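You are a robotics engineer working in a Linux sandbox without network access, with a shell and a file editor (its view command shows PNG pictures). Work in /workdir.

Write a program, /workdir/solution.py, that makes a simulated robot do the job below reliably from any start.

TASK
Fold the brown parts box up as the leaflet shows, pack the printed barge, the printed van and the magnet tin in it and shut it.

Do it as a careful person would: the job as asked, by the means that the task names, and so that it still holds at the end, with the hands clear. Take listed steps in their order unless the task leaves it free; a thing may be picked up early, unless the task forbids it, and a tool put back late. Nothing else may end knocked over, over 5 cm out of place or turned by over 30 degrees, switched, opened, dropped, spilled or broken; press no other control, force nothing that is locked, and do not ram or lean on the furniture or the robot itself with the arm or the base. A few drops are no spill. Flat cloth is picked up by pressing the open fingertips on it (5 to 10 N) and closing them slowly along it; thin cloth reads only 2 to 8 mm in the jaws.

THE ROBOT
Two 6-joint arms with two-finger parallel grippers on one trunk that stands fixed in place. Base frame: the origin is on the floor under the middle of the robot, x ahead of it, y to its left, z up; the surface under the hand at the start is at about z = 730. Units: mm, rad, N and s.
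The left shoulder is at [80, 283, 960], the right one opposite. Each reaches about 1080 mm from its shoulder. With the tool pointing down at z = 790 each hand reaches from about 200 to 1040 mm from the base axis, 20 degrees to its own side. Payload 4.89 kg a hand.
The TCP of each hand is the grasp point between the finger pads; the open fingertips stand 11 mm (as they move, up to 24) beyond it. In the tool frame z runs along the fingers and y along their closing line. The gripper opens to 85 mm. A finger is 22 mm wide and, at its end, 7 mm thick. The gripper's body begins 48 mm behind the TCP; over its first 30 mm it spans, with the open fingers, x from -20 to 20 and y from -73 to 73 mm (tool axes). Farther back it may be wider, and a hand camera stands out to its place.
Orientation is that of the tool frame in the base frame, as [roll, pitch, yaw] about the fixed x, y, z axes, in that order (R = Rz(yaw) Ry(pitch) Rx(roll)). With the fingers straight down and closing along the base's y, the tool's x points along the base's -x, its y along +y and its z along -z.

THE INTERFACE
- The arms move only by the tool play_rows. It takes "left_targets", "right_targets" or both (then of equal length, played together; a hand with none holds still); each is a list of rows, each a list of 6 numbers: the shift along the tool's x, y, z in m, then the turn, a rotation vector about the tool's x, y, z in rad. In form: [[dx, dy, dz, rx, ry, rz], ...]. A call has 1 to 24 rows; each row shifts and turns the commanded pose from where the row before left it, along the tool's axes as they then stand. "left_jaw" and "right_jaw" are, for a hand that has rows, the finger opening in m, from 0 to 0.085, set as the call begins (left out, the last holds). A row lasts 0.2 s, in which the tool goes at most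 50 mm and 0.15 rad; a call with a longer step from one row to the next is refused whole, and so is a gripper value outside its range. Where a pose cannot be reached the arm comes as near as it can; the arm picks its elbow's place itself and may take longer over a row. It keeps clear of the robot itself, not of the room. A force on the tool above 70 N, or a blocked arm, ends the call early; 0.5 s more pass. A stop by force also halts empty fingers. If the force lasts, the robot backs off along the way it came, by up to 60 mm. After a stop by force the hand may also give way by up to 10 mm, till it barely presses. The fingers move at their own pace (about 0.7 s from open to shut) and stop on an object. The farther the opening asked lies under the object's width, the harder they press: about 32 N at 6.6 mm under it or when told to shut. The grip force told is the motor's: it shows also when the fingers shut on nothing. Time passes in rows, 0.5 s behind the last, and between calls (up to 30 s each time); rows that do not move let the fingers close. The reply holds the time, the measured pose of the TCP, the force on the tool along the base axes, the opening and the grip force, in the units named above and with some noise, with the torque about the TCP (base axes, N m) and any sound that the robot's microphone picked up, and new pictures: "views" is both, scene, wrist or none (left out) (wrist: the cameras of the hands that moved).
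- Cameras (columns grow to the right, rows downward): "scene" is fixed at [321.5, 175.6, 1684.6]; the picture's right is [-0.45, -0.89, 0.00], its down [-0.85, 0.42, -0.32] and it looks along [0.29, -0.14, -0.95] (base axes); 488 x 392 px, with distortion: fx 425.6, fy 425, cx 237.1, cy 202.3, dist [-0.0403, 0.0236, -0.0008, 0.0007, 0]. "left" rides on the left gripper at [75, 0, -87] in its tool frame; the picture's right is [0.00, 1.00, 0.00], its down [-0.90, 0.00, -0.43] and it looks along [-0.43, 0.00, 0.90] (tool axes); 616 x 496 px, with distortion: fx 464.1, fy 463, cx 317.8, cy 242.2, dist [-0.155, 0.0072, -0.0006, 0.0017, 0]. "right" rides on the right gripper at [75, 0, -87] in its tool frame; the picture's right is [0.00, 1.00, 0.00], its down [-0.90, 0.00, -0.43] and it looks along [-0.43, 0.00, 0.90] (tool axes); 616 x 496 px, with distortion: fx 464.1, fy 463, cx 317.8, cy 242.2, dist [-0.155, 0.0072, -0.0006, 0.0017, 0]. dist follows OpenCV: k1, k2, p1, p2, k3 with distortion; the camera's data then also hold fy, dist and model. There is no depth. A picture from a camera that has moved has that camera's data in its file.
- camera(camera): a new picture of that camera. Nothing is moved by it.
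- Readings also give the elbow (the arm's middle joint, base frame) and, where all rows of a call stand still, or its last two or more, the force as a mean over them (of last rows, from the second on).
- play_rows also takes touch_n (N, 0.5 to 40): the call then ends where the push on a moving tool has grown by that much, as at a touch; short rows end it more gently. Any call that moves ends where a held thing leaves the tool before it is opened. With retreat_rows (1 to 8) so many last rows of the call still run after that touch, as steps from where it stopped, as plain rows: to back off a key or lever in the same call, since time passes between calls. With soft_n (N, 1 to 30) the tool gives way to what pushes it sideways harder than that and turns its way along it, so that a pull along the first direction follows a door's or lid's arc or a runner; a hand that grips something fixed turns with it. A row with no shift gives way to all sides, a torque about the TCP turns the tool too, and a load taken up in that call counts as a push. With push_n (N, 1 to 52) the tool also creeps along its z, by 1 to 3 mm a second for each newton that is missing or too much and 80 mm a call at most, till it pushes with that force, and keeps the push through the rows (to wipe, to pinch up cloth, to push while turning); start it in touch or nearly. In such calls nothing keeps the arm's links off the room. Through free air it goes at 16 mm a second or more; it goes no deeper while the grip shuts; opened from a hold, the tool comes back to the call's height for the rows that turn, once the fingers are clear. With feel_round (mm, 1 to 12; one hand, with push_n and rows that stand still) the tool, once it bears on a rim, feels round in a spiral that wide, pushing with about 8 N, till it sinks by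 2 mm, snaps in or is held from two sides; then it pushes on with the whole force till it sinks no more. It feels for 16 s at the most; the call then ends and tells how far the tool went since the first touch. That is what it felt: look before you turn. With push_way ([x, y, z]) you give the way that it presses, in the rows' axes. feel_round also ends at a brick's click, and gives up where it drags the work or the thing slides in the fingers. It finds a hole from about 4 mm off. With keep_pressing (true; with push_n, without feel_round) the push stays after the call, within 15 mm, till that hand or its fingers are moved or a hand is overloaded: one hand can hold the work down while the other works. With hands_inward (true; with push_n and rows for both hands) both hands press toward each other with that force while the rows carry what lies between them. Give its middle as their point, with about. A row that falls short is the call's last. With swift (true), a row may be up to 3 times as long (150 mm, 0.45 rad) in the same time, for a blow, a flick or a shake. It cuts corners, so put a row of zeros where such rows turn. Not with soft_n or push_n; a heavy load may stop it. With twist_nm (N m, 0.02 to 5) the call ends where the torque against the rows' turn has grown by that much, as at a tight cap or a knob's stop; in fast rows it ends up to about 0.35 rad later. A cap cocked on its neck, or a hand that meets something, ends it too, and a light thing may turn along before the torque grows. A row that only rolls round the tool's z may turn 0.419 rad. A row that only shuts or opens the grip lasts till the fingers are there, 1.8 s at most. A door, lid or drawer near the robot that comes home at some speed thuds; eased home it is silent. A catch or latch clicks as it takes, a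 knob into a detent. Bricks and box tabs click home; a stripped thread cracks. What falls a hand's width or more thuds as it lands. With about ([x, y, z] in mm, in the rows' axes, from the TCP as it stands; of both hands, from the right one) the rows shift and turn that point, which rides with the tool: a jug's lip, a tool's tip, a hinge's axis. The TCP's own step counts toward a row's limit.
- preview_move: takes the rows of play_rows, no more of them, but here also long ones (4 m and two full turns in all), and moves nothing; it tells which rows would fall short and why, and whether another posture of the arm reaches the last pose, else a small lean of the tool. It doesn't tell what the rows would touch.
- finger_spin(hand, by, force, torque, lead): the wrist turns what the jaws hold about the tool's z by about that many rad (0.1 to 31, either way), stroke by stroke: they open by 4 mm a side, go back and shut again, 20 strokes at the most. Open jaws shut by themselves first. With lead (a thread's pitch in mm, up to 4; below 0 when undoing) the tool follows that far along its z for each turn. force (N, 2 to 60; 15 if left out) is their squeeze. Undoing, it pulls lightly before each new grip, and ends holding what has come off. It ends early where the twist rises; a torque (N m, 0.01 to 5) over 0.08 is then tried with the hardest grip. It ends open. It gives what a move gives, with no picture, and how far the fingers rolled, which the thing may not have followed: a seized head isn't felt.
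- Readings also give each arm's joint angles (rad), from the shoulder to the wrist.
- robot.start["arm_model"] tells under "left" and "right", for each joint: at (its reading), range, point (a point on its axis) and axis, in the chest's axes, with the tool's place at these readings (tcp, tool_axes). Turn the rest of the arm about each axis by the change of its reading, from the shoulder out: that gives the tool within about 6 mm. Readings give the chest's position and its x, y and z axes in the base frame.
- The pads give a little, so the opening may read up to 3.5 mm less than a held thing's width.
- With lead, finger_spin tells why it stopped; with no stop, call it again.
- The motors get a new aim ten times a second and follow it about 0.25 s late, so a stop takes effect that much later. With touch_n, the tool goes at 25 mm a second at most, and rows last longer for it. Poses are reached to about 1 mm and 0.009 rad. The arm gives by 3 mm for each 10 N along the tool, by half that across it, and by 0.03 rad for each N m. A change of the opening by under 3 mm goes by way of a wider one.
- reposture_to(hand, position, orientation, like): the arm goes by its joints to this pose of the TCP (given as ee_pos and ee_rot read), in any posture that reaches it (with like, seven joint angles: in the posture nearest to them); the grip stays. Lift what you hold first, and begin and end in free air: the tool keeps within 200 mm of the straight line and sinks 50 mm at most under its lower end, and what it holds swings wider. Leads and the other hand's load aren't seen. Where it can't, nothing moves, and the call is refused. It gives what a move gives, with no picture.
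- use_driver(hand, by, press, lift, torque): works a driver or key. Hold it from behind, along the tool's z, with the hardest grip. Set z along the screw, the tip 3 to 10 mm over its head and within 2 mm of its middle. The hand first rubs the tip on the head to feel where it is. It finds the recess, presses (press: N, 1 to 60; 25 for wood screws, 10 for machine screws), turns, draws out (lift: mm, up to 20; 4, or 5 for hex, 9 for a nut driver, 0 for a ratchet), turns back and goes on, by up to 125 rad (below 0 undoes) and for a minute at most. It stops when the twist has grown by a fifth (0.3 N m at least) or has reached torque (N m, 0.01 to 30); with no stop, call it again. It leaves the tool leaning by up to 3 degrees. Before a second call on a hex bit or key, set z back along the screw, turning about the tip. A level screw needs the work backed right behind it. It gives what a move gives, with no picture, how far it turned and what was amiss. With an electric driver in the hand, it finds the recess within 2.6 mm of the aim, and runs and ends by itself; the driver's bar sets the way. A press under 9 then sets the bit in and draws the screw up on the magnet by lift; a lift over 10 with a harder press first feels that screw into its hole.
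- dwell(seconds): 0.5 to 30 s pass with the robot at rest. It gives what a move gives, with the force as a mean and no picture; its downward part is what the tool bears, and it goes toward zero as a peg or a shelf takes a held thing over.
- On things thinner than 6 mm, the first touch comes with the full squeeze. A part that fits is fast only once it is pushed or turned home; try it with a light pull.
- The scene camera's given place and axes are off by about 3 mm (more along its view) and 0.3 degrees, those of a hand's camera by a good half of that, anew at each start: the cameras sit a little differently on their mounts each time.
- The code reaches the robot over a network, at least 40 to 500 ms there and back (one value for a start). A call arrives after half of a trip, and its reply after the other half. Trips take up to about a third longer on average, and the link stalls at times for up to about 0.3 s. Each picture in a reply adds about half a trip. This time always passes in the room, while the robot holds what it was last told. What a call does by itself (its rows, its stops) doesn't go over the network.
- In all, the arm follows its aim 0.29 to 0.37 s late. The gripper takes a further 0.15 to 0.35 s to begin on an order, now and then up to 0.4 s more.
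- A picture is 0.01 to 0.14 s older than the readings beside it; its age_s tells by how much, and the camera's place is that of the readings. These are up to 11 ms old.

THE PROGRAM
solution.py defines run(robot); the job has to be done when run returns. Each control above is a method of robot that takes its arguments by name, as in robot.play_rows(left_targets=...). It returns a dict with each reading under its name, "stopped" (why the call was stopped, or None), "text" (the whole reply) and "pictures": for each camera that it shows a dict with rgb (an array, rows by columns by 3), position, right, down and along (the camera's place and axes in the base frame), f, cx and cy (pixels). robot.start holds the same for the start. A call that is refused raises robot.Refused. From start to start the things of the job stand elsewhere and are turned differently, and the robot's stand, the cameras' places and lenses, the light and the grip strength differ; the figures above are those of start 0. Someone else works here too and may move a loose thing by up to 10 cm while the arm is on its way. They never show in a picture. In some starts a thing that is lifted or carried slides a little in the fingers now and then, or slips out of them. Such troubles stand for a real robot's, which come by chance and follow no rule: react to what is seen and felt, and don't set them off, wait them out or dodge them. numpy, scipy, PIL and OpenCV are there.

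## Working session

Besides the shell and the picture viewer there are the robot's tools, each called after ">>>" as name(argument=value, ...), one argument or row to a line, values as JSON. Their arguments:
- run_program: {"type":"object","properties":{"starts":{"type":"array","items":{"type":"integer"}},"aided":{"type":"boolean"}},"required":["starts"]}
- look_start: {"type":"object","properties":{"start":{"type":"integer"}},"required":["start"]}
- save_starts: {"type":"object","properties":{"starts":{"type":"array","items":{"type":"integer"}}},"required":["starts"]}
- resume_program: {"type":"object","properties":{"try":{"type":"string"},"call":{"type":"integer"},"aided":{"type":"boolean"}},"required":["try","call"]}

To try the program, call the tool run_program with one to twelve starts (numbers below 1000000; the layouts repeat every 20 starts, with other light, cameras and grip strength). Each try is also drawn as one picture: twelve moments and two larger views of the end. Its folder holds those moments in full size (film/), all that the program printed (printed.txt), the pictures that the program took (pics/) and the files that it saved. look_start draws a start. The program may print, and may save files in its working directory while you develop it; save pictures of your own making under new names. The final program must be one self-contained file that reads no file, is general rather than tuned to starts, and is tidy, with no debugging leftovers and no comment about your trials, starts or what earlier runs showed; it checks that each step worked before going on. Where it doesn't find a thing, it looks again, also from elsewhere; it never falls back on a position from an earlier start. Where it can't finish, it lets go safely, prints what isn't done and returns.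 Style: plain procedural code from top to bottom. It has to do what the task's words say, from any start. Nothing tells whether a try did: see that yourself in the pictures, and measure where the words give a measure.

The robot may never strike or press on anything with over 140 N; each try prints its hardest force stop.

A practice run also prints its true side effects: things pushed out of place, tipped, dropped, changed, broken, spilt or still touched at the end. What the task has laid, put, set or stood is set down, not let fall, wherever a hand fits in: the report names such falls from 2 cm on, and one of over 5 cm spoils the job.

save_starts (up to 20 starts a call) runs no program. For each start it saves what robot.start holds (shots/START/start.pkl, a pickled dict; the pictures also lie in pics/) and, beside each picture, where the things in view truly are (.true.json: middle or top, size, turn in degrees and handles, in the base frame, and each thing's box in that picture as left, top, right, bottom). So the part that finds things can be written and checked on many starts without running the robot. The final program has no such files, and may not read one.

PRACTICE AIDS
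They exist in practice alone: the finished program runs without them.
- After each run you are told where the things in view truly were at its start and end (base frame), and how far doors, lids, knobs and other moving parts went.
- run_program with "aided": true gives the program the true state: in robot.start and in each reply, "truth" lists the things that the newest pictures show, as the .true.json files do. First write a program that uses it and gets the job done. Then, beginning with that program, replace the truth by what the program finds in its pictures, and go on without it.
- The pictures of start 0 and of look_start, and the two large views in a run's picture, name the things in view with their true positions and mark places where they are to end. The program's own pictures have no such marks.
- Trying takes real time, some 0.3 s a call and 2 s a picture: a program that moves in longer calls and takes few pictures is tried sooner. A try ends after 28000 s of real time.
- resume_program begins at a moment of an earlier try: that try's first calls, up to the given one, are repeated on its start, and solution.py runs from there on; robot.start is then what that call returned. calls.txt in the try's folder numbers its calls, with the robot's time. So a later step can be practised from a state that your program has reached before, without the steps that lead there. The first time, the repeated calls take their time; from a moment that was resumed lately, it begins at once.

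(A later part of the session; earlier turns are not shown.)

```bash
cd /workdir && cat src/p1_base.py src/p4_map.py src/p5_paths.py
```

```text
"""Fold the parts box, pack the barge, the van and the tin in it, and shut it.

Lengths are in mm, forces in N and angles in degrees.  A pose is a 4 x 4 matrix.  The box
frame lies on the table under the middle of the box's floor, x to its right, y toward its lid.
"""
from itertools import product
from types import SimpleNamespace

import cv2
import numpy as np
from scipy.spatial import cKDTree
from scipy.spatial.transform import Rotation

HANDS = {'left': 1, 'right': -1}
OTHER = {'left': 'right', 'right': 'left'}
UP = np.array([0.0, 0.0, 1.0])
FRONT, BACK = (0, -1), (0, 1)
CARD = 3.0
TRIES = 5
MAP_MIDDLE, MAP_HALF = (600, -100), 800
CELL = 0.4  # map cells to the mm

# Each item: its length, width and height, then its middle and the heading of its length in the
# box, and whether the jaws close along its length.
ITEMS = {
    'van': ((48, 24, 19), (27, -16), 0, False),
    'barge': ((86, 31, 18), (-40, 4), 90, False),
    'tin': ((54, 40, 17), (27, 26), 0, True),
}


def both_halves(points):
    """An outline that is symmetric in x, from its right half."""
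    return points + [(-x, y) for x, y in points[::-1]]


# Each panel of the flat blank: its parent, a point of its crease, the way out from it, its outline.
PANELS = {
    'floor': (None, None, None, both_halves([(81.5, -61.5), (81.5, 61.5)])),
    'front wall': ('floor', (0, -61.5), FRONT, both_halves([(83, -106.5), (83, -61.5)])),
    'wall top': ('front wall', (0, -106.5), FRONT, both_halves([(78.5, -113.2), (78.5, -106.5)])),
    'inner wall': ('wall top', (0, -113.2), FRONT, both_halves(
        [(27, -156), (27, -159), (62, -159), (62, -156), (76, -156), (76, -113.2)])),
    'back wall': ('floor', (0, 61.5), BACK, both_halves([(83, 61.5), (83, 106.5)])),
    'lid': ('back wall', (0, 106.5), BACK, both_halves([(77, 106.5), (77, 219.6)])),
    'flap': ('lid', (0, 219.6), BACK, both_halves([(72, 219.6), (72, 240), (60, 257)])),
}
for _name, _sign in (('right', 1), ('left', -1)):
    for _panel, _parent, (_x, _y), (_dx, _dy), _outline in (
        ('side', 'floor', (81.5, 0), (1, 0), [(81.5, -58.5), (126.5, -58.5), (126.5, 58.5), (81.5, 58.5)]),
        ('front ear', _name + ' side', (104, -58.5), FRONT,
         [(84.5, -58.5), (84.5, -116), (115, -116), (124.5, -96), (124.5, -58.5)]),
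        ('back ear', _name + ' side', (104, 58.5), BACK,
         [(84.5, 58.5), (84.5, 110.5), (115, 110.5), (124.5, 91), (124.5, 58.5)]),
        ('wing', 'lid', (77, 176), (1, 0),
         [(77, 113), (93, 119), (102, 131), (114.5, 153), (114.5, 199), (77, 213)]),
    ):
        PANELS[f'{_name} {_panel}'] = (
            _parent, (_sign * _x, _y), (_sign * _dx, _dy), [(_sign * x, y) for x, y in _outline])

LOCKED_FRONT = {'front wall': 89, 'wall top': 86, 'inner wall': 93}
SPRUNG_FRONT = {'front wall': 50, 'wall top': 45, 'inner wall': 55}

state = SimpleNamespace()


class Trouble(Exception):
    """A step could not be done."""


# ------------------------------------------------------------------------------------ geometry

def unit(vector):
    vector = np.asarray(vector, float)
    return vector / np.linalg.norm(vector, axis=-1, keepdims=True)


def heading(angle):
    return np.array([np.cos(np.radians(angle)), np.sin(np.radians(angle))])


def bearing(vector):
    return np.degrees(np.arctan2(vector[1], vector[0]))


def wrapped(angle, period=360):
    return (angle + period / 2) % period - period / 2


def level(xy, z=0.0):
    return np.array([xy[0], xy[1], z], float)


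def pose(position, axes):
    matrix = np.eye(4)
    matrix[:3, :3], matrix[:3, 3] = axes, position
    return matrix


def shifted(poses, offset):
    return pose(offset, np.eye(3)) @ poses


def raised(poses, height):
    return shifted(poses, UP * height)


def backed(poses, distance):
    return poses @ pose(-UP * distance, np.eye(3))


def carried(frame, points):
    return np.asarray(points, float) @ frame[:3, :3].T + frame[:3, 3]


def table_frame(place):
    """The frame on the table at a place (x, y, heading)."""
    cos, sin = heading(place[2])
    return pose(level(place, state.table), [[cos, -sin, 0], [sin, cos, 0], [0, 0, 1]])


def tool_axes(out, lean=0.0):
    """Fingers down, the camera toward `out`, and the wrist leaning that way."""
    out = unit(level(out))
    cos, sin = heading(lean)
    x, z = out * cos - UP * sin, -out * sin - UP * cos
    return np.column_stack([x, np.cross(z, x), z])


def tip_depth(opening):
    """How far the fingertips stand beyond the TCP."""
    return np.sqrt(57.15 ** 2 - (opening / 2 - 4.9) ** 2) - 32.05


def box_faces(folds):
    """Both faces of every panel in the box frame, for the given crease angles."""
    frames, faces = {}, {}
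    for name, (parent, crease, out, outline) in PANELS.items():
        frames[name] = frames.get(parent, np.eye(4))
        if folds.get(name):
            turn = cv2.Rodrigues(np.array([out[1], -out[0], 0]) * np.radians(folds[name]))[0]
            pivot = level(crease, CARD / 2)
            frames[name] = frames[name] @ pose(pivot - turn @ pivot, turn)
        corners = [(x, y, z) for z in (0, CARD) for x, y in outline]
        faces[name] = carried(frames[name], corners).reshape(2, -1, 3)
    return faces


def part_with(mask, seed, least):
    """The connected parts of a mask that share at least so many cells with the seed."""
    _, labels = cv2.connectedComponents(np.uint8(mask), connectivity=4)
    return mask & np.isin(labels, np.flatnonzero(np.bincount(labels[seed], minlength=1) >= least))


def slope(view, blur):
    """The change of brightness for each mm."""
    return np.hypot(*np.gradient(cv2.GaussianBlur(view.light, (0, 0), blur * view.scale))) * view.scale


def add_to_map(picture):
    """Note where this picture shows bare table, the green mat and printed leaflets."""
    colour = state.colours[picture['name']]
    view = top_view(picture, MAP_MIDDLE, MAP_HALF, CELL)
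    box = silhouette(view, state.box, state.folds)
    tint, light, change = view.tint - colour.table, view.light - colour.light, slope(view, 2.5)
    plain = view.seen & (abs(tint).max(2) < 0.11) & (light > -0.6) & (change < 0.004)
    seed = grown(box, 30 * CELL) | grown(state.bare, -40 * CELL)
    bare = grown(part_with(grown(plain, -3 * CELL), seed, 300 * CELL ** 2), 6 * CELL)
    pale = view.seen & (abs(tint).max(2) < 0.2) & (light > -0.35) & ~bare
    printed = (change > 0.012) & grown(opened(pale, 8 * CELL), 8 * CELL) & ~grown(box, 15 * CELL)
    leaflet = opened(closed(printed, 45 * CELL) & ~opened(bare, 10 * CELL), 48 * CELL)
    state.bare |= bare
    state.covered |= grown(box, 8 * CELL)
    state.leaflets |= grown(leaflet, 20 * CELL) & ~bare & ~box
    state.mat |= opened(view.seen & (tint[..., 0] < -0.25) & (tint[..., 1] > 0), 8 * CELL)


def finish_map():
    """Work out where the table bears the box, and a cloud of points over all that stands on it."""
    mat = closed(state.mat, 120 * CELL)
    taken = mat | (state.leaflets & ~state.bare)
    support = closed(state.bare | state.covered, 50 * CELL) & hull(state.bare) & ~taken
    state.support = part_with(opened(support, 25 * CELL), state.covered, 1)
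    state.room = distance_from(~state.support) / CELL
    state.gap = distance_from(taken) / CELL
    beyond = distance_from(part_with(opened(support, 110 * CELL), state.covered, 1)) / CELL
    height = np.where(grown(mat, -15 * CELL), np.where(beyond < 230, 40, 200), 0.0)
    height = np.where(state.leaflets & ~state.bare & (beyond < 330), np.minimum(1.4 * beyond, 270), height)
    rows, columns = np.nonzero(height[::4, ::4] > 0)
    xy = np.column_stack([columns, rows]) * 4 / CELL + np.subtract(MAP_MIDDLE, MAP_HALF)
    state.scenery = cKDTree(np.column_stack([xy, state.table + height[::4, ::4][rows, columns]]))


def on_map(layer, points):
    cells = np.round((np.asarray(points)[..., :2] - np.subtract(MAP_MIDDLE, MAP_HALF)) * CELL).astype(int)
    cells = np.clip(cells, 0, len(layer) - 1)
    return layer[cells[..., 1], cells[..., 0]]


def item_evidence(view, colour):
    """For each item, how much each pixel looks like it, from 0 to 1.

    The van is pink, the tin blue with a white label, and the barge a bluer grey than the table;
    on the box's floor, any grey will do.
    """
    tint, light, mm = view.tint - colour.table, view.light - colour.light, view.scale
    red, yellow = tint[..., 0], tint[..., 1]
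    lit = view.seen & (light > -1.5)
    pink = lit & (red > 0.2) & (yellow < 0.4 * red)
    blue = opened(lit & (red + yellow < -0.19) & (yellow < -0.09), 1.5 * mm)
    grey = lit & (abs(tint).max(2) < 0.14)
    label = grey & (light - cv2.morphologyEx(light, cv2.MORPH_OPEN, disc(20 * mm)) > 0.3)
    tin = closed(blue | (opened(label, 8 * mm) & grown(blue, 28 * mm)), 16 * mm)
    cold = np.clip(-cv2.GaussianBlur(red + yellow, (0, 0), 1.0 * mm) / 0.065, -0.5, 1.3)
    barge = np.where(silhouette(view, state.box, state.folds, ['floor']),
                     lit & ~pink & (card_share(view, colour)[0] < 0.5), cold * (grey & (light > -0.8)))
    return {'van': pink, 'tin': tin, 'barge': barge * ~grown(tin, 8 * mm)}


def find_items(picture, names, middle, half, scale, least):
    """The places of those of these items that the picture shows on the table."""
    view = top_view(picture, middle, half, scale, height=11)
    reach = int(65 * scale)
    xs, ys = np.meshgrid(*[np.arange(-reach, reach + 1) / scale] * 2)
    cells = np.dstack(np.meshgrid(*[np.arange(len(view.seen))] * 2)) / scale + view.corner
    possible = on_map(grown(state.support, 40 * CELL), cells) & view.seen
    found, evidence = {}, item_evidence(view, state.colours[picture['name']])
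    for name in names:
        length, width, _ = ITEMS[name][0]
        matches = []
        for angle in range(0, 180, 3):
            cos, sin = heading(angle)
            outside = np.maximum(abs(xs * cos + ys * sin) - length / 2, abs(ys * cos - xs * sin) - width / 2)
            inside = np.clip(0.5 - outside / 4, 0, 1)
            ring = np.clip(1 - abs(outside - 11) / 9, 0, 1)
            scores = cv2.filter2D(np.float32(evidence[name]), -1, inside / inside.sum() - ring / ring.sum())
            _, score, _, at = cv2.minMaxLoc(scores * possible)
            matches.append((score, *(view.corner + np.array(at) / scale), angle))
        if max(matches)[0] > least:
            found[name] = np.array(max(matches)[1:])
    return found


# ------------------------------------------------------------------- tool paths in the box frame

FLOOR_EDGE = 61.5
WALL = 45.0
LID = 114.6
TAB = 36


def fingers(crease, out, point, lean=0.0, corner=-1):
    """Shut fingers, narrow side to the box, with the tip's inner (-1) or outer (+1) corner at a
    point given as (outward, upward) from a crease."""
    axes = tool_axes(out, lean)
    where = level(crease, CARD / 2) + level(out) * point[0] + UP * point[1]
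    return pose(where - axes @ (10 * corner, 0, 23), axes)


def at_front(point, lean, corner=-1):
    return fingers((0, -FLOOR_EDGE), FRONT, point, lean, corner)


def at_back(point, lean, corner=-1):
    return fingers((0, FLOOR_EDGE), BACK, point, lean, corner)


def behind(angle, distance):
    """Where the tip's corner is when it bears on the outer face of a panel raised to this angle."""
    return distance * heading(angle) - 2.5 * heading(angle + 90)


def on_lid(wall, lid, distance):
    return WALL * heading(wall) + behind(wall + lid, distance)


def sweep_path(crease, out, length, top, lean=20, depth=11):
    """Get under a panel that stands off the table, and fold it over to `top`."""
    path = []
    for angle in np.linspace(15, top, int((top - 15) / 7) + 2):
        tilt = max(0, min(np.interp(angle, [25, 60], [lean - 10, lean]), 174 - angle))
        if angle < 90 - tilt:
            point = (length * heading(angle) - 1.5 * heading(angle + 90)
                     - depth * heading(90 - tilt) + heading(-tilt))
        else:
            point = behind(angle, length - depth)
        lowest = 20 * np.sin(np.radians(tilt)) + 3.5
        if angle < 57 and point[1] < lowest:
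            point = point + (lowest - point[1]) * np.array([np.tan(np.radians(tilt)), 1])
        path.append(fingers(crease, out, point, tilt))
    return np.array([shifted(path[0], level(out) * 8)] + path)


def ear_path(side, end):
    """Swing an ear of a raised side inward, far enough that it springs back to square."""
    crease = np.array([side * 84.5, end * 58.5, 16])
    tip = np.array([(a * x, b * y, 0) for x, y in ((11, 6.5), (7, 12)) for a in (1, -1) for b in (1, -1)])
    path = []
    for angle in np.linspace(-60, 162, 25):
        axes = tool_axes((side, 0), np.interp(angle, [90, 150], [10, -2]))
        cos, sin = heading(angle)
        along, normal = np.array([-side * sin, end * cos, 0]), np.array([-side * cos, -end * sin, 0])
        where = crease + 38 * along - normal * (1.5 + (tip @ axes.T @ normal).max())
        path.append(pose(where - 24 * axes[:, 2], axes))


def inner_wall_path(way, creased=False):
    """Carry the front wall up by its inner wall, roll that over the ears, and push it down inside.

    The wall stays short of square until the ears have drawn the sides upright.  Once it is creased
    the wall stands half up, and is pushed by its own face instead.
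    """
    if creased:
        start = (((62, 24), 10), ((42, 27), 10), ((20, 36), 10), ((4, 41), 10), ((2, 47), 10), ((-3, 49), 10),
                 ((-15, 49), 6), ((-28, 47), 0))
    else:
        start = (((101, 11), 10), ((93, 11), 10), ((87, 22), 10), ((77, 37), 10), ((60, 56), 10), ((39, 71), 10),
                 ((17, 78), 8), ((-7, 75), 4), ((-27, 63), 0), ((-34, 53), 0))
    path = [at_front(point, lean) for point, lean in start]
    path += [at_front(point, 0, 1) for point in ((-15, 46), (-15, 40), (-20, 34), (-23, 27), (-23, 16), (-22, 5))]
    return shifted(np.array(path), (TAB * way, 0, 0))


def at_tab(point, way, lean=0):
    return shifted(at_front(point, lean, 1), (TAB * way, 0, 0))


def astride_tab(way):
    return pose((TAB * way, -58.3, 7 + tip_depth(10)), tool_axes((way, 0)))


def holding(tip, out, lean=30):
    axes = tool_axes(out, lean)
    return pose(np.array(tip, float) - 24 * axes[:, 2], axes)


def wall_top_holds(way):
    """Ways to press on the top of the front wall, leaning away from the hand that holds its tab."""
    return np.array([holding((-52 * way, -55.5, 66), heading(90 + 90 * way + turn), lean)
                     for lean in (40, 25) for turn in (0, 25, -25, 45, -45)])


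def holds_at(point, away):
    """Ways to pin the flat card at a point, leaning more or less away from the other hand."""
    return np.array([holding(level(point, CARD + 11), heading(bearing(away) + turn))
                     for turn in (0, 30, -30, 60, -60)])


WALL_HOLD = holding((0, -52.5, 62), FRONT, 45)
RAISE_BACK_WALL = np.array(
    [*sweep_path((0, FLOOR_EDGE + WALL), BACK, LID, 66, lean=38, depth=14)]
    + [at_back(on_lid(*place), lean) for place, lean in (
        ((0, 70, 50), 38), ((0, 72, 20), 40), ((5, 65, 20), 40), ((20, 52, 24), 38), ((40, 45, 30), 34),
        ((60, 42, 36), 30), ((80, 42, 43), 30), ((92, 44, 50), 30))])
LEAVE_BACK_WALL = np.array([at_back(on_lid(*place), 30) for place in ((70, 35, 40), (45, 25, 35), (30, 20, 30))])
BRING_LID = np.array(
    [at_back(on_lid(*place), 30) for place in (
        (35, 30, 25), (45, 35, 25), (55, 42, 25), (65, 48, 25), (75, 52, 25), (86, 54, 27), (89, 56, 40),
        (89, 57, 62))])
TUCK_FLAP = np.array([at_front((-FLOOR_EDGE - y, z - CARD / 2), 6)
                      for y, z in ((-85, 84), (-72, 82), (-66, 75), (-58, 64), (-49, 53))])
LEAVE_FLAP = np.array([at_front((18, 58), 6), at_front((38, 88), 30)])
LOWER_LID = np.array([at_back(on_lid(89, lid, 42), 30, 1) for lid in (63, 69, 75, 81)])
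PRESS_LID = np.array([at_back(on_lid(89, lid, distance), 30, 1) for lid, distance in ((87, 44), (92, 50))])


def step(out, holds, footing, *ways):
    """What the planner needs to know of a step: the way out, the holder's choices, the points where
    the worker needs the table, and for each way to do it the worker's paths."""
    return SimpleNamespace(out=out, holds=holds, footing=footing,
                           ways=[np.concatenate([[*path[::3], path[-1]] for path in paths]) for paths in ways])


def side_step(side):
    crease, out = (81.5 * side, 0), (side, 0)
    paths = [[fingers(crease, out, (WALL + 6, 0))], sweep_path(crease, out, WALL, 160),
             ear_path(side, -1), ear_path(side, 1), [raised(ear_path(side, end)[0], 55) for end in (-1, 1)]]
    return step(out, holds_at((-18 * side, 0), (-side, 0)), [(145 * side, 0)], paths)


def wing_step(side):
    crease, out = (77 * side, 176), (side, 0)
    paths = [[fingers(crease, out, (43.5, 0))], sweep_path(crease, out, 37.5, 170, depth=9)]
    return step(out, holds_at((-14 * side, 162), (-side, 0)), [(133 * side, 176)], paths)


STEPS = {
    'right side': side_step(1),
    'left side': side_step(-1),
    'front': step(FRONT, holds_at((0, 30), BACK), [(TAB, -173), (-TAB, -173)],
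                  *[[[at_tab((123, 0), way)], inner_wall_path(way), [astride_tab(way)]] for way in (1, -1)]),
    'right wing': wing_step(1),
    'left wing': wing_step(-1),
    'flap': step(BACK, holds_at((0, 145), FRONT), [(0, 275)], [[at_back((202, 0), 0)], [at_back((176, 34), 0)]]),
    'lid': step(BACK, WALL_HOLD[None], [(0, 275)],
                [[at_back((205, 5), 0)], [backed(RAISE_BACK_WALL[0], 30)], RAISE_BACK_WALL, BRING_LID, PRESS_LID]),
}
```

```bash
cd /workdir && cat src/p6_plan.py src/p9_run.py
```

```text
# ------------------------------------------------------------------------------------ planning

def face_points(corners, spacing):
    """Points spread over a flat convex face."""
    rim = np.concatenate([np.linspace(a, b, int(np.linalg.norm(b - a) / spacing) + 2)
                          for a, b in zip(corners, np.roll(corners, 1, 0))])
    middle = corners.mean(0)
    rings = int(np.linalg.norm(corners - middle, axis=1).max() / spacing) + 2
    return np.linspace(rim, middle[None], rings).reshape(-1, 3)


def box_points(folds, spacing=14):
    return np.concatenate([face_points(faces[1], spacing) for faces in box_faces(folds).values()])


def item_points(name, place):
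    length, width, height = ITEMS[name][0]
    corners = np.array([(1, 1, 2), (1, -1, 2), (-1, -1, 2), (-1, 1, 2)]) * (length, width, height) / 2
    return carried(table_frame(place), face_points(corners, 10))


def wall_top_hold(hand, way, frame):
    """The hand's best pose to press on the front wall while the other holds a tab, and its room."""
    holds = wall_top_holds(way)
    room = np.min([clearance(hand, frame @ poses, 0, [state.scenery], arm_spheres(OTHER[hand], (frame @ other)[None]))
                   for poses, other in ((raised(holds, -14), at_tab((-9, 2), way)), (backed(holds, 50), at_tab((-9, 2), way)),
                                        (raised(holds, -14), raised(astride_tab(way), 35)))], axis=0)
    best = np.argmax(np.minimum(room, 12))
    return holds[best], room[best]


def cast(name, place):
    """The best worker, hold and way for a step with the box at this place, and the room they leave."""
    task, frame = STEPS[name], table_frame(place)
    options = []
    for worker in HANDS:
        holder = OTHER[worker]
        holding_room = clearance(holder, frame @ task.holds, 0, [state.scenery])
        for way, poses in zip((1, -1), task.ways):
            working_room = clearance(worker, frame @ poses, 0, [state.scenery]).min()
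            if name == 'front' and working_room > -20:
                working_room = min(working_room, wall_top_hold(holder, way, frame)[1])
            for index, hold in enumerate(frame @ task.holds):
                room = min(working_room, holding_room[index])
                if room > -20:
                    room = min(room, clearance(worker, frame @ poses, other=arm_spheres(holder, hold[None])).min())
                options.append((min(room, 25) - 0.5 * index, room, worker, index, way))
    _, room, worker, index, way = max(options)
    return SimpleNamespace(room=room, worker=worker, holder=OTHER[worker], hold=task.holds[index], way=way)


def slide_path(place):
    """The places that the box passes on its way to this one, turning about the blank's middle."""
    ends = np.array([state.box, place])
    ends[:, :2] += [49 * heading(end[2] + 90) for end in ends]
    path = np.linspace(*ends, 9)
    path[:, :2] -= [49 * heading(between[2] + 90) for between in path]
    return path


def slide_holds(place):
    """Where the hands press to slide the box there: one hand will do unless it has to turn."""
    frames = np.array([table_frame(between) for between in slide_path(place)])
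    on_floor = [holding((0, -15, CARD + 2), heading(angle), 12) for angle in (-90, -45, -135, 0, 180)]
    on_lid_ = [holding((0, y, CARD + 2), heading(angle), 12) for y in (190, 135) for angle in (90, 45, 135, 0, 180)]
    for hand in sorted(HANDS, key=lambda hand: -HANDS[hand] * state.box[1]):
        for hold in on_floor:
            if clearance(hand, frames @ hold, 0, [state.scenery]).min() < 3:
                continue
            if place[2] == state.box[2]:
                return {hand: hold}
            for second in on_lid_:
                borne = on_map(state.room, (frames @ second)[:, :3, 3]).min() > 10
                if borne and all(
                        clearance(OTHER[hand], frame @ second, 0, [state.scenery],
                                  arm_spheres(hand, (frame @ hold)[None]))[0] > 3 for frame in frames[::2]):
                    return {hand: hold, OTHER[hand]: second}
    return None


def keep_out(names, place):
    """Where no item may lie while the box is brought to this place and these steps are done there."""
    low = []
    for name in names:
        centres, radii, _ = arm_spheres('left', np.concatenate(STEPS[name].ways))
        low.append(centres[centres[..., 2] - radii < 24])
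    points = [carried(table_frame(place), np.concatenate(low))]
    if np.any(place != state.box):
        card = box_points(state.folds)
        points += [carried(table_frame(between), card) for between in slide_path(place)]
    return cKDTree(np.concatenate(points)[:, :2])


def in_the_way(zone, name, place, margin=20):
    return zone.query(item_points(name, place)[:, :2])[0].min() < margin


def best_place(names):
    """The place, as near as may be, where the table and the arms allow these steps."""
    outline = np.concatenate([faces[0] for faces in box_faces(state.folds).values()])
    footing = np.array([level(point) for name in names for point in STEPS[name].footing]
                       + [(x, y, 0) for x in (-75, 75) for y in (-55, 55)])
    shifts = np.mgrid[-300:301:15, -300:301:15].reshape(2, -1).T
    travel = np.linalg.norm(shifts, axis=1)
    options = []
    for turn in (0, 20, -20, 40, -40, 60, -60, 80, -80):
        frame = table_frame(state.box + (0, 0, turn))
        room = on_map(state.room, shifts[:, None] + carried(frame, footing)[:, :2]).min(1)
        gap = on_map(state.gap, shifts[:, None] + carried(frame, outline)[:, :2]).min(1)
        cost = (0.2 * travel + 20 * ((travel > 0) | (turn != 0)) + 25 * (turn != 0) + 0.5 * abs(turn)
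                + 4 * np.maximum(12 - room, 0) + 4 * np.maximum(12 - gap, 0))
        options += [(cost[i], *shifts[i], turn) for i in np.flatnonzero((room > 0) & (gap > 0))]
    least, best = np.inf, None
    for cost, *change in sorted(options)[:1500]:
        if cost >= least:
            break
        place = state.box + change
        gaps = [on_map(state.gap, carried(table_frame(between), outline)).min() for between in slide_path(place)]
        cost += np.inf if min(gaps) < min(gaps[0], 5) else 0
        for name in names[::-1]:
            if cost < least:
                room = cast(name, place).room
                cost += np.inf if room < 0 else 6 * max(7 - room, 0)
        if cost < least:
            zone = keep_out(names, place)
            cost += 30 * sum(in_the_way(zone, *item) for item in state.items.items())
        if cost < least and (not any(change) or slide_holds(place)):
            least, best = cost, place
    if best is None:
        raise Trouble('there is no room on the table to go on')
    return best


# ------------------------------------------------------------------------------------- the job

def start(robot):
    state.robot, state.reading = robot, robot.start
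    state.aim = {hand: measured(hand) for hand in HANDS}
    state.zero = {hand: np.zeros(3) for hand in HANDS}
    state.mounts = {name: np.zeros(2) for name in ('scene', *HANDS)}
    state.table, state.box, state.clicks = 730.0, None, 0
    state.folds, state.items, state.colours, state.plan = {}, {}, {}, {}
    state.packed, state.unsure = set(), []
    state.load = state.carrier = state.pinning = None
    state.scenery = cKDTree(np.zeros((1, 3)))
    size = int(2 * MAP_HALF * CELL)
    state.bare, state.covered, state.leaflets, state.mat = np.zeros((4, size, size), bool)


def let_go():
    """Set down what is held, and take both hands off the work."""
    load, state.load = state.load, None
    if load and opening(state.carrier) > 10:
        hand = state.carrier
        move(hand, raised(state.aim[hand], state.table + 22 - state.aim[hand][2, 3]), 4, touch_n=2.5)
        move(hand, state.aim[hand], rest=4, jaw=min(85, opening(hand) + 12))
    for hand in sorted(HANDS, key=lambda hand: hand == state.pinning):
        if hand == state.pinning:
            unpin()
        if state.aim[hand][2, 3] < state.table + 170:
            glide(hand, backed(state.aim[hand], 90), 10)


def look_again():
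    """Find the box, the angles of the unsure creases and the loose items afresh."""
    if state.items:
        for hand in HANDS:
            park(hand)
        scene, folds = take_picture('scene'), state.folds
        see_box(scene)
        state.folds = folds
        inspect()
        locate_items([name for name in ITEMS if name not in state.packed], scene)


def persevere(steps, creases, action, *arguments):
    """Make room for these steps and do the action; after trouble, look again and try anew."""
    state.unsure = []
    for attempt in range(1, TRIES + 1):
        try:
            if attempt > 1:
                look_again()
            if steps:
                make_room(steps)
            return action(*arguments)
        except Trouble as trouble:
            print(f'{action.__name__}: {trouble}')
            state.unsure = creases
            let_go()
            if attempt == TRIES:
                raise


def find_everything():
    locate_items(list(ITEMS), survey())


def jobs():
    """The job's parts in order: words, the steps to make room for, the creases at stake, the action."""
    tray, lid = ['right side', 'left side', 'front'], ['right wing', 'left wing', 'flap', 'lid']
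    return [
        ('find the box and the items', [], [], find_everything),
        ('fold the right side and its ears', tray, ['right side', 'right front ear', 'right back ear'], fold_side, 1),
        ('fold the left side and its ears', tray[1:], ['left side', 'left front ear', 'left back ear'], fold_side, -1),
        ('fold and lock the front wall', tray[2:], list(LOCKED_FRONT), fold_front),
        ('fold the right wing', lid, ['right wing'], fold_wing, 1),
        ('fold the left wing', lid[1:], ['left wing'], fold_wing, -1),
        ('crease the flap', lid[2:], [], lift_flap),
        ('raise the back wall', lid[3:], ['back wall', 'lid'], raise_back_wall),
        *[(f'pack the {name}', [], [], pack, *list(ITEMS)[:count]) for count, name in enumerate(ITEMS, 1)],
        ('shut the lid', lid[3:], ['back wall', 'lid', 'flap'], shut_lid),
    ]


def run(robot):
    start(robot)
    left = jobs()
    try:
        while left:
            persevere(*left[0][1:])
            left.pop(0)
        for hand in HANDS:
            park(hand)
    except Trouble:
        print('Not done: ' + ', '.join(job[0] for job in left))
    else:
        print('The box is folded, packed and shut.')
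```

```bash
cd /workdir && cat src/p7_motion.py
```

```text
# -------------------------------------------------------------------------------------- motion

def apart(first, second):
    """The shift and the turn (a rotation vector in the first pose's axes) between two poses."""
    return second[:3, 3] - first[:3, 3], Rotation.from_matrix(first[:3, :3].T @ second[:3, :3]).as_rotvec()


def split_rows(paths, stride):
    """Cut the hands' paths into rows of equal number, with the pose that each row ends at."""
    rows, reached = {hand: [] for hand in paths}, {hand: [state.aim[hand]] for hand in paths}
    for targets in zip(*paths.values()):
        gaps = {hand: apart(reached[hand][-1], target) for hand, target in zip(paths, targets)}
        count = 1 + int(max(max(np.linalg.norm(shift) / stride, np.linalg.norm(turn) / 0.13)
                            for shift, turn in gaps.values()) - 1e-6)
        for hand, (shift, turn) in gaps.items():
            for _ in range(count):
                position, axes = reached[hand][-1][:3, 3], reached[hand][-1][:3, :3]
                rows[hand].append(np.r_[axes.T @ shift / count / 1000, turn / count].tolist())
                axes = axes @ Rotation.from_rotvec(turn / count).as_matrix()
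                reached[hand].append(pose(position + shift / count, axes))
    return rows, reached


def play(paths, stride=40, jaw=None, **options):
    """Move the hands through their poses, `stride` mm a row; true if an asked-for touch ended it."""
    rows, reached = split_rows(paths, stride)
    count = len(next(iter(rows.values())))
    for first in range(0, count, 24):
        arguments = {hand + '_targets': rows[hand][first:first + 24] for hand in paths}
        if jaw is not None:
            arguments.update({hand + '_jaw': jaw / 1000 for hand in paths})
        try:
            state.reading = state.robot.play_rows(**arguments, **options)
        except state.robot.Refused as refusal:
            raise Trouble(str(refusal))
        stopped = state.reading['stopped']
        state.clicks += sum(line.count('click') for line in state.reading['text'].splitlines() if 'heard' in line)
        for hand in paths:
            state.aim[hand] = measured(hand) if stopped else reached[hand][min(first + 24, count)]
        if stopped and 'left the tool' in stopped:
            if state.load:
                raise Trouble(f'the {state.load} slipped out of the fingers')
            return play({hand: path[-1:] for hand, path in paths.items()}, stride, jaw, **options)
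        if stopped and 'touch_n' not in options:
            raise Trouble(stopped)
        if stopped:
            return True
    return False


def move(hand, poses, stride=40, rest=0, **options):
    """Move one hand through poses and keep it at the last for `rest` rows."""
    poses = list(np.reshape(poses, (-1, 4, 4)))
    return play({hand: poses + poses[-1:] * rest}, stride, **options)


def nudge(hand, offset, stride=40, **options):
    return move(hand, shifted(state.aim[hand], offset), stride, **options)


def glide(hand, poses, stride=40, **options):
    """A move that ends in free air, where the arm's small offset and the force's zero are taken anew."""
    move(hand, poses, stride, rest=3, **options)
    if np.linalg.norm(apart(state.aim[hand], measured(hand))[0]) > 20:
        raise Trouble(f'the {hand} arm fell short')
    state.aim[hand], state.zero[hand] = measured(hand), np.array(state.reading[hand + '_force'])


def wait(seconds):
    state.reading = state.robot.dwell(seconds=seconds)


def box_way(direction):
    """A direction of the box frame in the base frame."""
    return table_frame(state.box)[:3, :3] @ direction


def force(hand, direction):
    """The force on a hand along a direction of the box frame."""
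    return (state.reading[hand + '_force'] - state.zero[hand]) @ box_way(direction)


def opening(hand):
    return state.reading[hand + '_opening']


def placed(poses):
    """Poses of the box frame in the base frame."""
    return table_frame(state.box) @ poses


def blend(hand, start, end):
    """Poses from one to the other, with the wrist spinning the way that keeps it inside its range."""
    spins = arm_joints(hand, np.array([start, end])).spin
    tilt = np.degrees(np.linalg.norm(end[:3, 2] - start[:3, 2]))
    count = 2 + int(max(np.linalg.norm(end[:3, 3] - start[:3, 3]) / 35, (abs(spins[1] - spins[0]) + tilt) / 6))
    poses = np.linspace(start, end, count)
    along = poses[:, :3, 2] = unit(poses[:, :3, 2])
    link = arm_joints(hand, poses).link
    cos, sin = heading(np.linspace(*spins, count))[:, :, None]
    poses[:, :3, 0] = -link * cos - np.cross(along, link) * sin
    poses[:, :3, 1] = np.cross(along, poses[:, :3, 0])
    return poses[1:]


def things(without=None):
    """Point clouds of all that a hand must keep clear of."""
    points = [item_points(name, place) for name, place in state.items.items() if name != without]
    if state.box is not None:
        points.append(carried(table_frame(state.box), box_points(state.folds)))
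    return [state.scenery] + ([cKDTree(np.concatenate(points))] if points else [])


def routes(hand, start, end):
    """Waypoints worth trying between two poses, the plainest first."""
    def above(point, height):
        return raised(point, max(0, state.table + height - point[2, 3]))

    yield [start, end]
    if state.load:
        for angle in (-90, -45, -135, 0, 180):
            via = pose(level(state.box[:2] + 170 * heading(state.box[2] + angle), start[2, 3]), end[:3, :3])
            if on_map(state.room, via[:3, 3]) > 10:
                yield [start, via, end]
    for height in (130, 220, 310):
        yield [start, above(start, height), above(end, height), end]
    yield [start, backed(start, 60), backed(end, 80), end]
    for height, (x, y) in product((220, 310), ((0, 130), (-130, 130), (-130, 0), (-130, 260), (0, 260), (130, 130))):
        aside = (x, y * HANDS[hand], 0)
        first, last = above(start, height), above(end, height)
        yield [start, first, shifted(first, aside), shifted(last, aside), last, end]
        yield [start, shifted(first, aside), shifted(last, aside), backed(end, 80), end]


def travel(hand, target, jaw=None):
    """Take a hand to a pose through free air."""
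    start, obstacles, other = state.aim[hand], things(state.load), spheres_now(OTHER[hand])
    width = np.clip(max(opening(hand), jaw or 0), 0, 85)
    options = []
    for route in routes(hand, start, target):
        legs = [blend(hand, a, b) for a, b in zip(route, route[1:]) if not np.allclose(a, b)]
        path = np.concatenate([start[None], *legs, target[None]])
        room = clearance(hand, path, width, obstacles, other)
        steps = np.arange(len(path))
        wanted = np.minimum(np.minimum(room[0] + steps, room[-1] + steps[::-1]) - 2, 25 if state.load else 12)
        options.append(((room - wanted).min(), path[1:]))
        if options[-1][0] >= 0:
            break
    margin, path = max(options, key=lambda option: option[0])
    if margin < -12:
        raise Trouble(f'the {hand} hand has no free way')
    glide(hand, path, jaw=jaw)


def park(hand):
    """Take a hand out of the way, to its own side."""
    for x, y in ((310, 480), (230, 660), (110, 780)):
        spot = np.array([x, y * HANDS[hand]])
        if state.box is None or np.linalg.norm(spot - state.box[:2]) > 430:
            break
    target = pose(level(spot, state.table + 320), tool_axes((60, 420 * HANDS[hand]) - spot))
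    if np.linalg.norm(apart(state.aim[hand], target)[0]) > 20:
        travel(hand, target)


def withdraw(hand, height=70):
    """Lift a hand straight off the work."""
    glide(hand, raised(state.aim[hand], height), 15)


def pin(hand, hold, push=25):
    """Press the box down with shut fingers, from a pose just over it, and keep pressing."""
    travel(hand, raised(backed(hold, 50), 15), jaw=0)
    if move(hand, hold, 10, touch_n=5):
        raise Trouble('the box is not where it was seen')
    state.pinning = hand
    move(hand, state.aim[hand], rest=2, push_n=push, push_way=(-hold[2, :3]).tolist(), keep_pressing=True)
    if not 2 < hold[2, 3] - measured(hand)[2, 3] < 22:
        raise Trouble('the box is not where it was seen')


def unpin():
    hand, state.pinning = state.pinning, None
    if hand:
        state.aim[hand][:3, 3] = measured(hand)[:3, 3]
        glide(hand, raised(state.aim[hand], 22))


# ------------------------------------------------------------------------------------- looking

def take_picture(name):
    picture = dict(state.robot.camera(camera=name)['pictures'][name], name=name)
    picture['position'] = picture['position'] + state.mounts[name] @ [picture['right'], picture['down']]
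    picture['arms'] = []
    for hand in HANDS:
        centres, radii, _ = spheres_now(hand)
        in_view = FINGER_SPHERES if hand == name and opening(hand) > 60 else slice(None)
        picture['arms'] += zip(centres[0, in_view], radii[in_view] + 3)
    return picture


def look_from(hand, poses, jaw=0):
    """Take a hand's picture from the first of these poses that it can take."""
    room = clearance(hand, np.array(poses), jaw, things(), spheres_now(OTHER[hand]))
    if room.max() < 0:
        raise Trouble(f'the {hand} hand cannot look there')
    travel(hand, poses[np.argmax(np.minimum(room, 10))], jaw)
    return take_picture(hand)


def overhead(hand, spot, height):
    """Poses with the camera looking straight down on a spot or short of it, the handiest first."""
    found = []
    for short in (0, 70, 140):
        above = level(spot[:2] + short * unit((60, 420 * HANDS[hand]) - spot[:2]), state.table + height)
        poses = np.array([pose(above - axes @ (75, 0, -87), axes)
                          for axes in (tool_axes(heading(angle), -25) for angle in range(0, 360, 30))])
        found += list(poses[np.argsort(abs(arm_joints(hand, poses).spin))])
    return found


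def look_down(hand, spot, height):
    park(OTHER[hand])
    return look_from(hand, overhead(hand, np.array(spot, float), height), 85)


def nearer_hand(spot):
    return 'left' if spot[1] > 0 else 'right'


def box_point(point):
    return carried(table_frame(state.box), level(point))


def move_box(place):
    """Note a new place of the box, and with it of all that is packed."""
    for name in state.packed:
        shift = table_frame(place) @ np.linalg.inv(table_frame(state.box))
        x, y, _ = carried(shift, level(state.items[name]))
        state.items[name] = np.array([x, y, state.items[name][2] + place[2] - state.box[2]])
    state.box = place


def see_box(picture, loose=()):
    """Find the box in a picture, near where it was or else anywhere; true if it was found."""
    loose = loose or state.unsure
    sure, fair = (0.55, 0.45) if picture['name'] == 'scene' else (0.8, 0.6)
    fits = [] if state.box is None else [fit_box(picture, state.box, state.folds, loose)]
    if not fits or fits[0].agreement < sure:
        middle, half = (MAP_MIDDLE, 550) if state.box is None else (state.box, 200)
        fits += [fit_box(picture, place, state.folds, loose) for place in search_box(picture, middle, half)
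                 if not state.folds or abs(wrapped(place[2] - state.box[2])) < 90]
    best = max(fits, key=lambda fit: fit.agreement)
    if best.agreement < fair:
        return False
    move_box(best.place)
    state.folds, state.colours[picture['name']] = best.folds, best.colour
    return True


def inspect(loose=(), focus=(0, 40)):
    """Look at the box from above, with the other hand out of the way, and return the picture."""
    hand = nearer_hand(state.box)
    for hand, height in ((hand, 380), (OTHER[hand], 460)):
        picture = look_down(hand, box_point(focus), height)
        if see_box(picture, loose):
            note_items(picture, list(state.items), state.box, 330, 0.6)
            return picture
    raise Trouble('the box is not to be seen')


def confirm(creases, focus=(0, 40), slack=15):
    """See that these creases have stayed as they were folded."""
    folded = {name: state.folds[name] for name in creases}
    inspect(creases, focus)
    for name, angle in folded.items():
        if state.folds[name] < angle - slack:
            raise Trouble(f'the {name} did not stay folded')
    state.folds.update(folded)


def lid_is_down():
    """Look at the box aslant, from where a lid that stood ajar would show against the bare table."""
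    hand = nearer_hand(state.box)
    park(OTHER[hand])
    views = []
    for angle in sorted((0, 180, 30, 150, 60, 120, 90),
                        key=lambda angle: -min(on_map(state.room, box_point((0, -50) - 150 * heading(angle))), 45)):
        axes = tool_axes(heading(angle), 20)
        views.append(pose(level(230 * heading(angle), 260) - axes @ (75, 0, -87), axes))
    picture = look_from(hand, placed(np.array(views)), 85)
    if not see_box(picture):
        return False
    view = top_view(picture, state.box, 270, 1.0)
    shut, ajar = (silhouette(view, state.box, {**state.folds, 'lid': angle}) for angle in (90, 80))
    return card_evidence(view, state.colours[hand])[ajar & ~grown(shut, 4)].mean() < 0


def camera_plane(picture):
    return np.array([picture['right'], picture['down']])[:, :2]


def set_camera_right(picture, shift):
    """Correct a camera's place so that what it showed moves by this shift."""
    state.mounts[picture['name']] = state.mounts[picture['name']] + camera_plane(picture) @ shift
    picture['position'] = picture['position'] + level(shift)


def calibrate():
    """Set the hands' cameras right by views of the blank from opposite sides; return the views."""
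    hand = nearer_hand(state.box)
    for _ in range(3):
        pictures, places = [look_down(hand, box_point((0, 49)), 460)], []
        across = state.aim[hand][:3, 0]
        poses = overhead(hand, box_point((0, 49)), 460)
        pictures.append(look_from(hand, sorted(poses, key=lambda view: round(view[:3, 0] @ across)), 85))
        pictures.append(look_down(OTHER[hand], box_point((0, 49)), 460))
        for picture in pictures:
            if see_box(picture):
                places.append(state.box[:2])
        if len(places) == 3 and np.ptp(places, axis=0).max() < 14:
            first, second = camera_plane(pictures[0]).T, camera_plane(pictures[1]).T
            true_place = places[0] + first @ np.linalg.lstsq(first - second, places[1] - places[0], None)[0]
            set_camera_right(pictures[1], true_place - places[1])
            set_camera_right(pictures[2], true_place - places[2])
            state.box[:2] = true_place
            return pictures[1:]
    raise Trouble('the views of the box do not agree')


def survey():
    """Find the blank, set the cameras right by it, and map the table."""
    for hand in HANDS:
        glide(hand, raised(state.aim[hand], max(0, state.table + 320 - state.aim[hand][2, 3])), jaw=0)
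        park(hand)
    spots = [(550, 0), (500, -300), (500, 300), (350, -150), (700, -150)]
    found = see_box(take_picture('scene'))
    while spots and not found:
        spot = spots.pop(0)
        found = see_box(look_down(nearer_hand(spot), spot, 520))
    if not found:
        raise Trouble('the box is not to be seen')
    pictures = calibrate()
    for hand in HANDS:
        park(hand)
    scene = take_picture('scene')
    place = state.box
    if see_box(scene) and np.linalg.norm(place[:2] - state.box[:2]) < 25:
        set_camera_right(scene, place[:2] - state.box[:2])
        state.box = place
    for picture in pictures + [scene]:
        add_to_map(picture)
    finish_map()
    return scene


def note_items(picture, names, middle, half, scale, least=0.62):
    """Note those of these items that the picture shows, and return their names."""
    found = find_items(picture, names, middle, half, scale, least)
    state.items.update(found)
    return set(found)


def locate_items(names, scene=None):
    """Find these items on the table: with the scene camera, or else with the hands' cameras."""
    if scene is None:
        for hand in HANDS:
            park(hand)
        scene = take_picture('scene')
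    missing = set(names) - note_items(scene, names, state.box, 620, 0.5)
    spots = [state.box[:2] + 270 * heading(angle) for angle in range(0, 360, 45)] + [state.box[:2]]
    spots.sort(key=lambda spot: -on_map(state.room, spot))
    for spot in [state.items[name][:2] for name in missing if name in state.items] + spots:
        if missing and on_map(distance_from(state.support), spot) < 40 * CELL:
            picture = look_down(nearer_hand(spot), spot, 460)
            add_to_map(picture)
            finish_map()
            missing -= note_items(picture, missing, spot, 400, 0.7, 0.5)
    if missing:
        raise Trouble(f'the {" and the ".join(missing)} cannot be found')
    for name in names:
        spot = np.int32((state.items[name][:2] - MAP_MIDDLE + MAP_HALF) * CELL)
        state.bare |= cv2.circle(np.zeros(state.bare.shape, np.uint8), spot, int(45 * CELL), 1, -1) > 0
    finish_map()
```

```bash
cd /workdir && ls runs | tail -14; for r in 28 31 37 38 21 26 4 39; do echo "=== $r"; grep -n "CHECKPOINT\|!!" runs/039_start$r/log.txt | cut -c1-200; done; cat tmp/L.sh; cat src/dev.py
```

```text
038_start7
038_start9
039_start21
039_start25
039_start26
039_start28
039_start30
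039_start31
039_start32
039_start33
039_start37
039_start38
039_start39
039_start4
=== 28
30:== CHECKPOINT j0 call 16
89:== CHECKPOINT j1 call 64
135:== CHECKPOINT j2 call 104
177:!! fold_front: the jaws do not go over the front wall
223:!! fold_front: the jaws do not go over the front wall
298:== CHECKPOINT j3 call 237
347:== CHECKPOINT j4 call 276
380:== CHECKPOINT j5 call 303
408:== CHECKPOINT j6 call 325
448:== CHECKPOINT j7 call 359
466:== CHECKPOINT j8 call 371
484:== CHECKPOINT j9 call 383
502:== CHECKPOINT j10 call 395
539:== CHECKPOINT j11 call 426
=== 31
32:== CHECKPOINT j0 call 18
88:== CHECKPOINT j1 call 64
136:== CHECKPOINT j2 call 106
165:!! fold_front: the inner wall jams
225:== CHECKPOINT j3 call 180
270:== CHECKPOINT j4 call 214
306:== CHECKPOINT j5 call 242
337:== CHECKPOINT j6 call 265
378:== CHECKPOINT j7 call 298
388:!! pack: the fingers missed the van
421:== CHECKPOINT j8 call 327
439:== CHECKPOINT j9 call 339
471:== CHECKPOINT j10 call 364
510:== CHECKPOINT j11 call 396
=== 37
30:== CHECKPOINT j0 call 16
106:== CHECKPOINT j1 call 80
153:== CHECKPOINT j2 call 121
181:!! fold_front: the inner wall jams
276:== CHECKPOINT j3 call 221
326:== CHECKPOINT j4 call 261
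359:== CHECKPOINT j5 call 288
386:== CHECKPOINT j6 call 309
427:== CHECKPOINT j7 call 344
445:== CHECKPOINT j8 call 356
467:== CHECKPOINT j9 call 372
485:== CHECKPOINT j10 call 384
522:== CHECKPOINT j11 call 415
=== 38
30:== CHECKPOINT j0 call 16
77:== CHECKPOINT j1 call 56
125:== CHECKPOINT j2 call 98
156:!! fold_front: the inner wall jams
205:!! fold_front: the jaws do not go over the front wall
238:!! fold_front: stopped in row 10 (left hand): the force on the tool passed its limit at 77 N (the readings are from after the stop); the commanded pose is now the measured one
270:!! fold_front: stopped in row 10 (left hand): the force on the tool passed its limit at 80 N (the readings are from after the stop); the commanded pose is now the measured one
=== 21
30:== CHECKPOINT j0 call 16
77:== CHECKPOINT j1 call 56
124:== CHECKPOINT j2 call 97
160:!! fold_front: INJECTED ('pinch_tab', 1, None)
190:!! fold_front: stopped in row 10 (right hand): the force on the tool passed its limit at 76 N (the readings are from after the stop); the commanded pose is now the measured one
220:!! fold_front: stopped in row 7 (right hand): the force on the tool passed its limit at 76 N (the readings are from after the stop); the commanded pose is now the measured one
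275:!! fold_front: stopped in row 7 (right hand): the force on the tool passed its limit at 79 N (the readings are from after the stop); the commanded pose is now the measured one
=== 26
30:== CHECKPOINT j0 call 16
88:== CHECKPOINT j1 call 64
134:== CHECKPOINT j2 call 104
190:== CHECKPOINT j3 call 154
236:== CHECKPOINT j4 call 190
269:== CHECKPOINT j5 call 217
297:== CHECKPOINT j6 call 239
337:== CHECKPOINT j7 call 273
345:!! pack: the van slipped out of the fingers
376:== CHECKPOINT j8 call 297
397:== CHECKPOINT j9 call 312
415:== CHECKPOINT j10 call 324
453:== CHECKPOINT j11 call 356
=== 4
32:== CHECKPOINT j0 call 18
100:== CHECKPOINT j1 call 72
146:== CHECKPOINT j2 call 112
202:== CHECKPOINT j3 call 162
250:== CHECKPOINT j4 call 198
284:== CHECKPOINT j5 call 225
313:== CHECKPOINT j6 call 247
353:== CHECKPOINT j7 call 281
371:== CHECKPOINT j8 call 293
384:!! pack: the barge slipped out of the fingers
416:== CHECKPOINT j9 call 322
436:== CHECKPOINT j10 call 335
474:== CHECKPOINT j11 call 367
=== 39
32:== CHECKPOINT j0 call 18
88:!! fold_side: INJECTED ('fold_over', 1, None)
136:!! fold_side: the barge cannot be found
179:!! fold_side: the barge cannot be found
222:!! fold_side: the barge cannot be found
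# L.sh RUN [from] [to] [pattern-to-drop] : log of a run, CAM lines joined to the call before
R=$(ls -d /workdir/runs/$1 /workdir/runs/$1_* 2>/dev/null | tail -1)
awk -v a=${2:-0} -v b=${3:-99999} '$1 ~ /^[0-9]+$/ {n=$1} n>=a && n<=b' $R/log.txt | sed -E 's/ +/ /g; s/stopped in row ([0-9]+).*force on the tool changed.*/TOUCH/; s/stopped in row [0-9]+ .*left the tool.*/LEFT/; s/ op0\.[0-9]//; s/(CAM [a-z]+) [a-z_]*[<_][a-z_<]*/\1/' | sed -E "s/${DROP:-XXX}//g" | grep -v -E "${4:-glide<(travel|withdraw|unpin|survey)}" | awk '{ if ($2=="CAM") {$1="";$2="";$3=""; printf " |%s", $0} else printf "\n%s", $0 } END{print ""}' | sed -E 's/ +/ /g; s/ [0-9]+s / /; s/<[a-z_]+<[a-z_]+ / /' | cut -c1-190
# ---- dev wrapper
import pickle as _pk, time as _t, traceback as _tb, os as _os
np.set_printoptions(suppress=True,precision=1,linewidth=200)
_L=open('log.txt','w')
def log(*a): _L.write(' '.join(map(str,a))+'\n'); _L.flush()
_T={}; _N=[0]
class _R:
    def __init__(s,r): s.r=r; s.start=r.start; s.Refused=r.Refused
    def __getattr__(s,n):
        def f(**k):
            import sys
            fr=sys._getframe(1); names=[]
            while fr and len(names)<7:
                if fr.f_code.co_name not in('play','move','nudge','run','persevere','go','<module>','<lambda>'): names.append(fr.f_code.co_name)
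                if fr.f_code.co_name=='run': break
                fr=fr.f_back
            r=getattr(s.r,n)(**k); _N[0]+=1
            t=r.get('truth')
            if t:
                t=t.get('things',t) if isinstance(t,dict) else t
                _T.clear(); _T.update({x['name'].replace('brown parts box ',''):x for x in t})
            if n=='camera':
                log(_N[0],'CAM',k['camera'],'<'.join(names[1:4]),' '.join(f"{''.join(w[0] for w in m.split())}={x['now']:.0f}" for m,x in sorted(_T.items()) if abs(x.get('now',0))>1))
            else:
                hs=[h for h in HANDS if h+'_targets' in k] or list(HANDS)
                B=table_frame(state.box) if state.box is not None else np.eye(4)
                heard=[l for l in r['text'].split('\n') if l.startswith('heard') or 'short' in l]
                log(_N[0],'%.0fs'%r['clock'],'<'.join(names[:3]),*['%s %s F%s op%.1f'%(h[0],carried(np.linalg.inv(B),r[h+'_ee_pos']),np.array(r[h+'_force'])@B[:3,:3],r[h+'_opening']) for h in hs],(r['stopped'] or '')[:110],*heard)
            return r
        return f
def _wrap(name,after):
    f=globals()[name]
    def g(*a,**k):
        t=_t.time(); r=f(*a,**k); after(r,a,_t.time()-t); return r
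    globals()[name]=g
def _box():
    b=_T.get('brown parts box')
    return ' err %s %.1f'%(state.box[:2]-b['centre'][:2],wrapped(state.box[2]-b['yaw'])) if b and state.box is not None else ''
_wrap('fit_box',lambda r,a,t:log('   fit %.2f'%r.agreement,r.place,{''.join(w[0] for w in n.split()):round(r.folds[n]) for n in (a[3] if len(a)>3 else ())},'%.1fs'%t))
_wrap('see_box',lambda r,a,t:log('   SEE',a[0]['name'],r,_box()))
_wrap('calibrate',lambda r,a,t:log('   CAL',state.mounts,_box()))
_wrap('best_place',lambda r,a,t:log('   PLACE',r,r-state.box,'%.0fs'%t))
_IN={'van':'printed van','tin':'magnet tin','barge':'printed barge'}
_wrap('find_items',lambda r,a,t:log('   ITEMS',list(a[1]),*['%s %s'%(n,(p[:2]-_T[_IN[n]]['centre'][:2],round(wrapped(p[2]-_T[_IN[n]]['yaw'],180))) if _IN[n] in _T else p) for n,p in r.items()]))
_wrap('lid_is_down',lambda r,a,t:log('   LID',r))
def checkpoint(tag):
    d={k:v for k,v in vars(state).items() if k not in('robot','reading')}
    _pk.dump((_N[0],d),open('ck_%s.pkl'%tag,'wb')); log('== CHECKPOINT',tag,'call',_N[0])
def restore(robot,path):
    n,d=_pk.load(open(path,'rb')); vars(state).update(d); state.robot=robot; state.reading=robot.start; _N[0]=n
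PEEK=True
def peek(c,force=False):
    if PEEK or force: state.robot.camera(camera=c)

_print=print
def print(*a): log('!!',*a); _print(*a)
def go(robot,ck=None,first=0,last=99):
    robot=_R(robot)
    if ck: restore(robot,ck)
    else: start(robot)
    try:
        for i,job in enumerate(jobs()):
            if first<=i<=last:
                persevere(*job[1:]); checkpoint('j%d'%i)
        if last==99:
            for h in HANDS: park(h)
            peek('scene',True)
    except Exception:
        log(_tb.format_exc()); _print(_tb.format_exc()[-300:])
```

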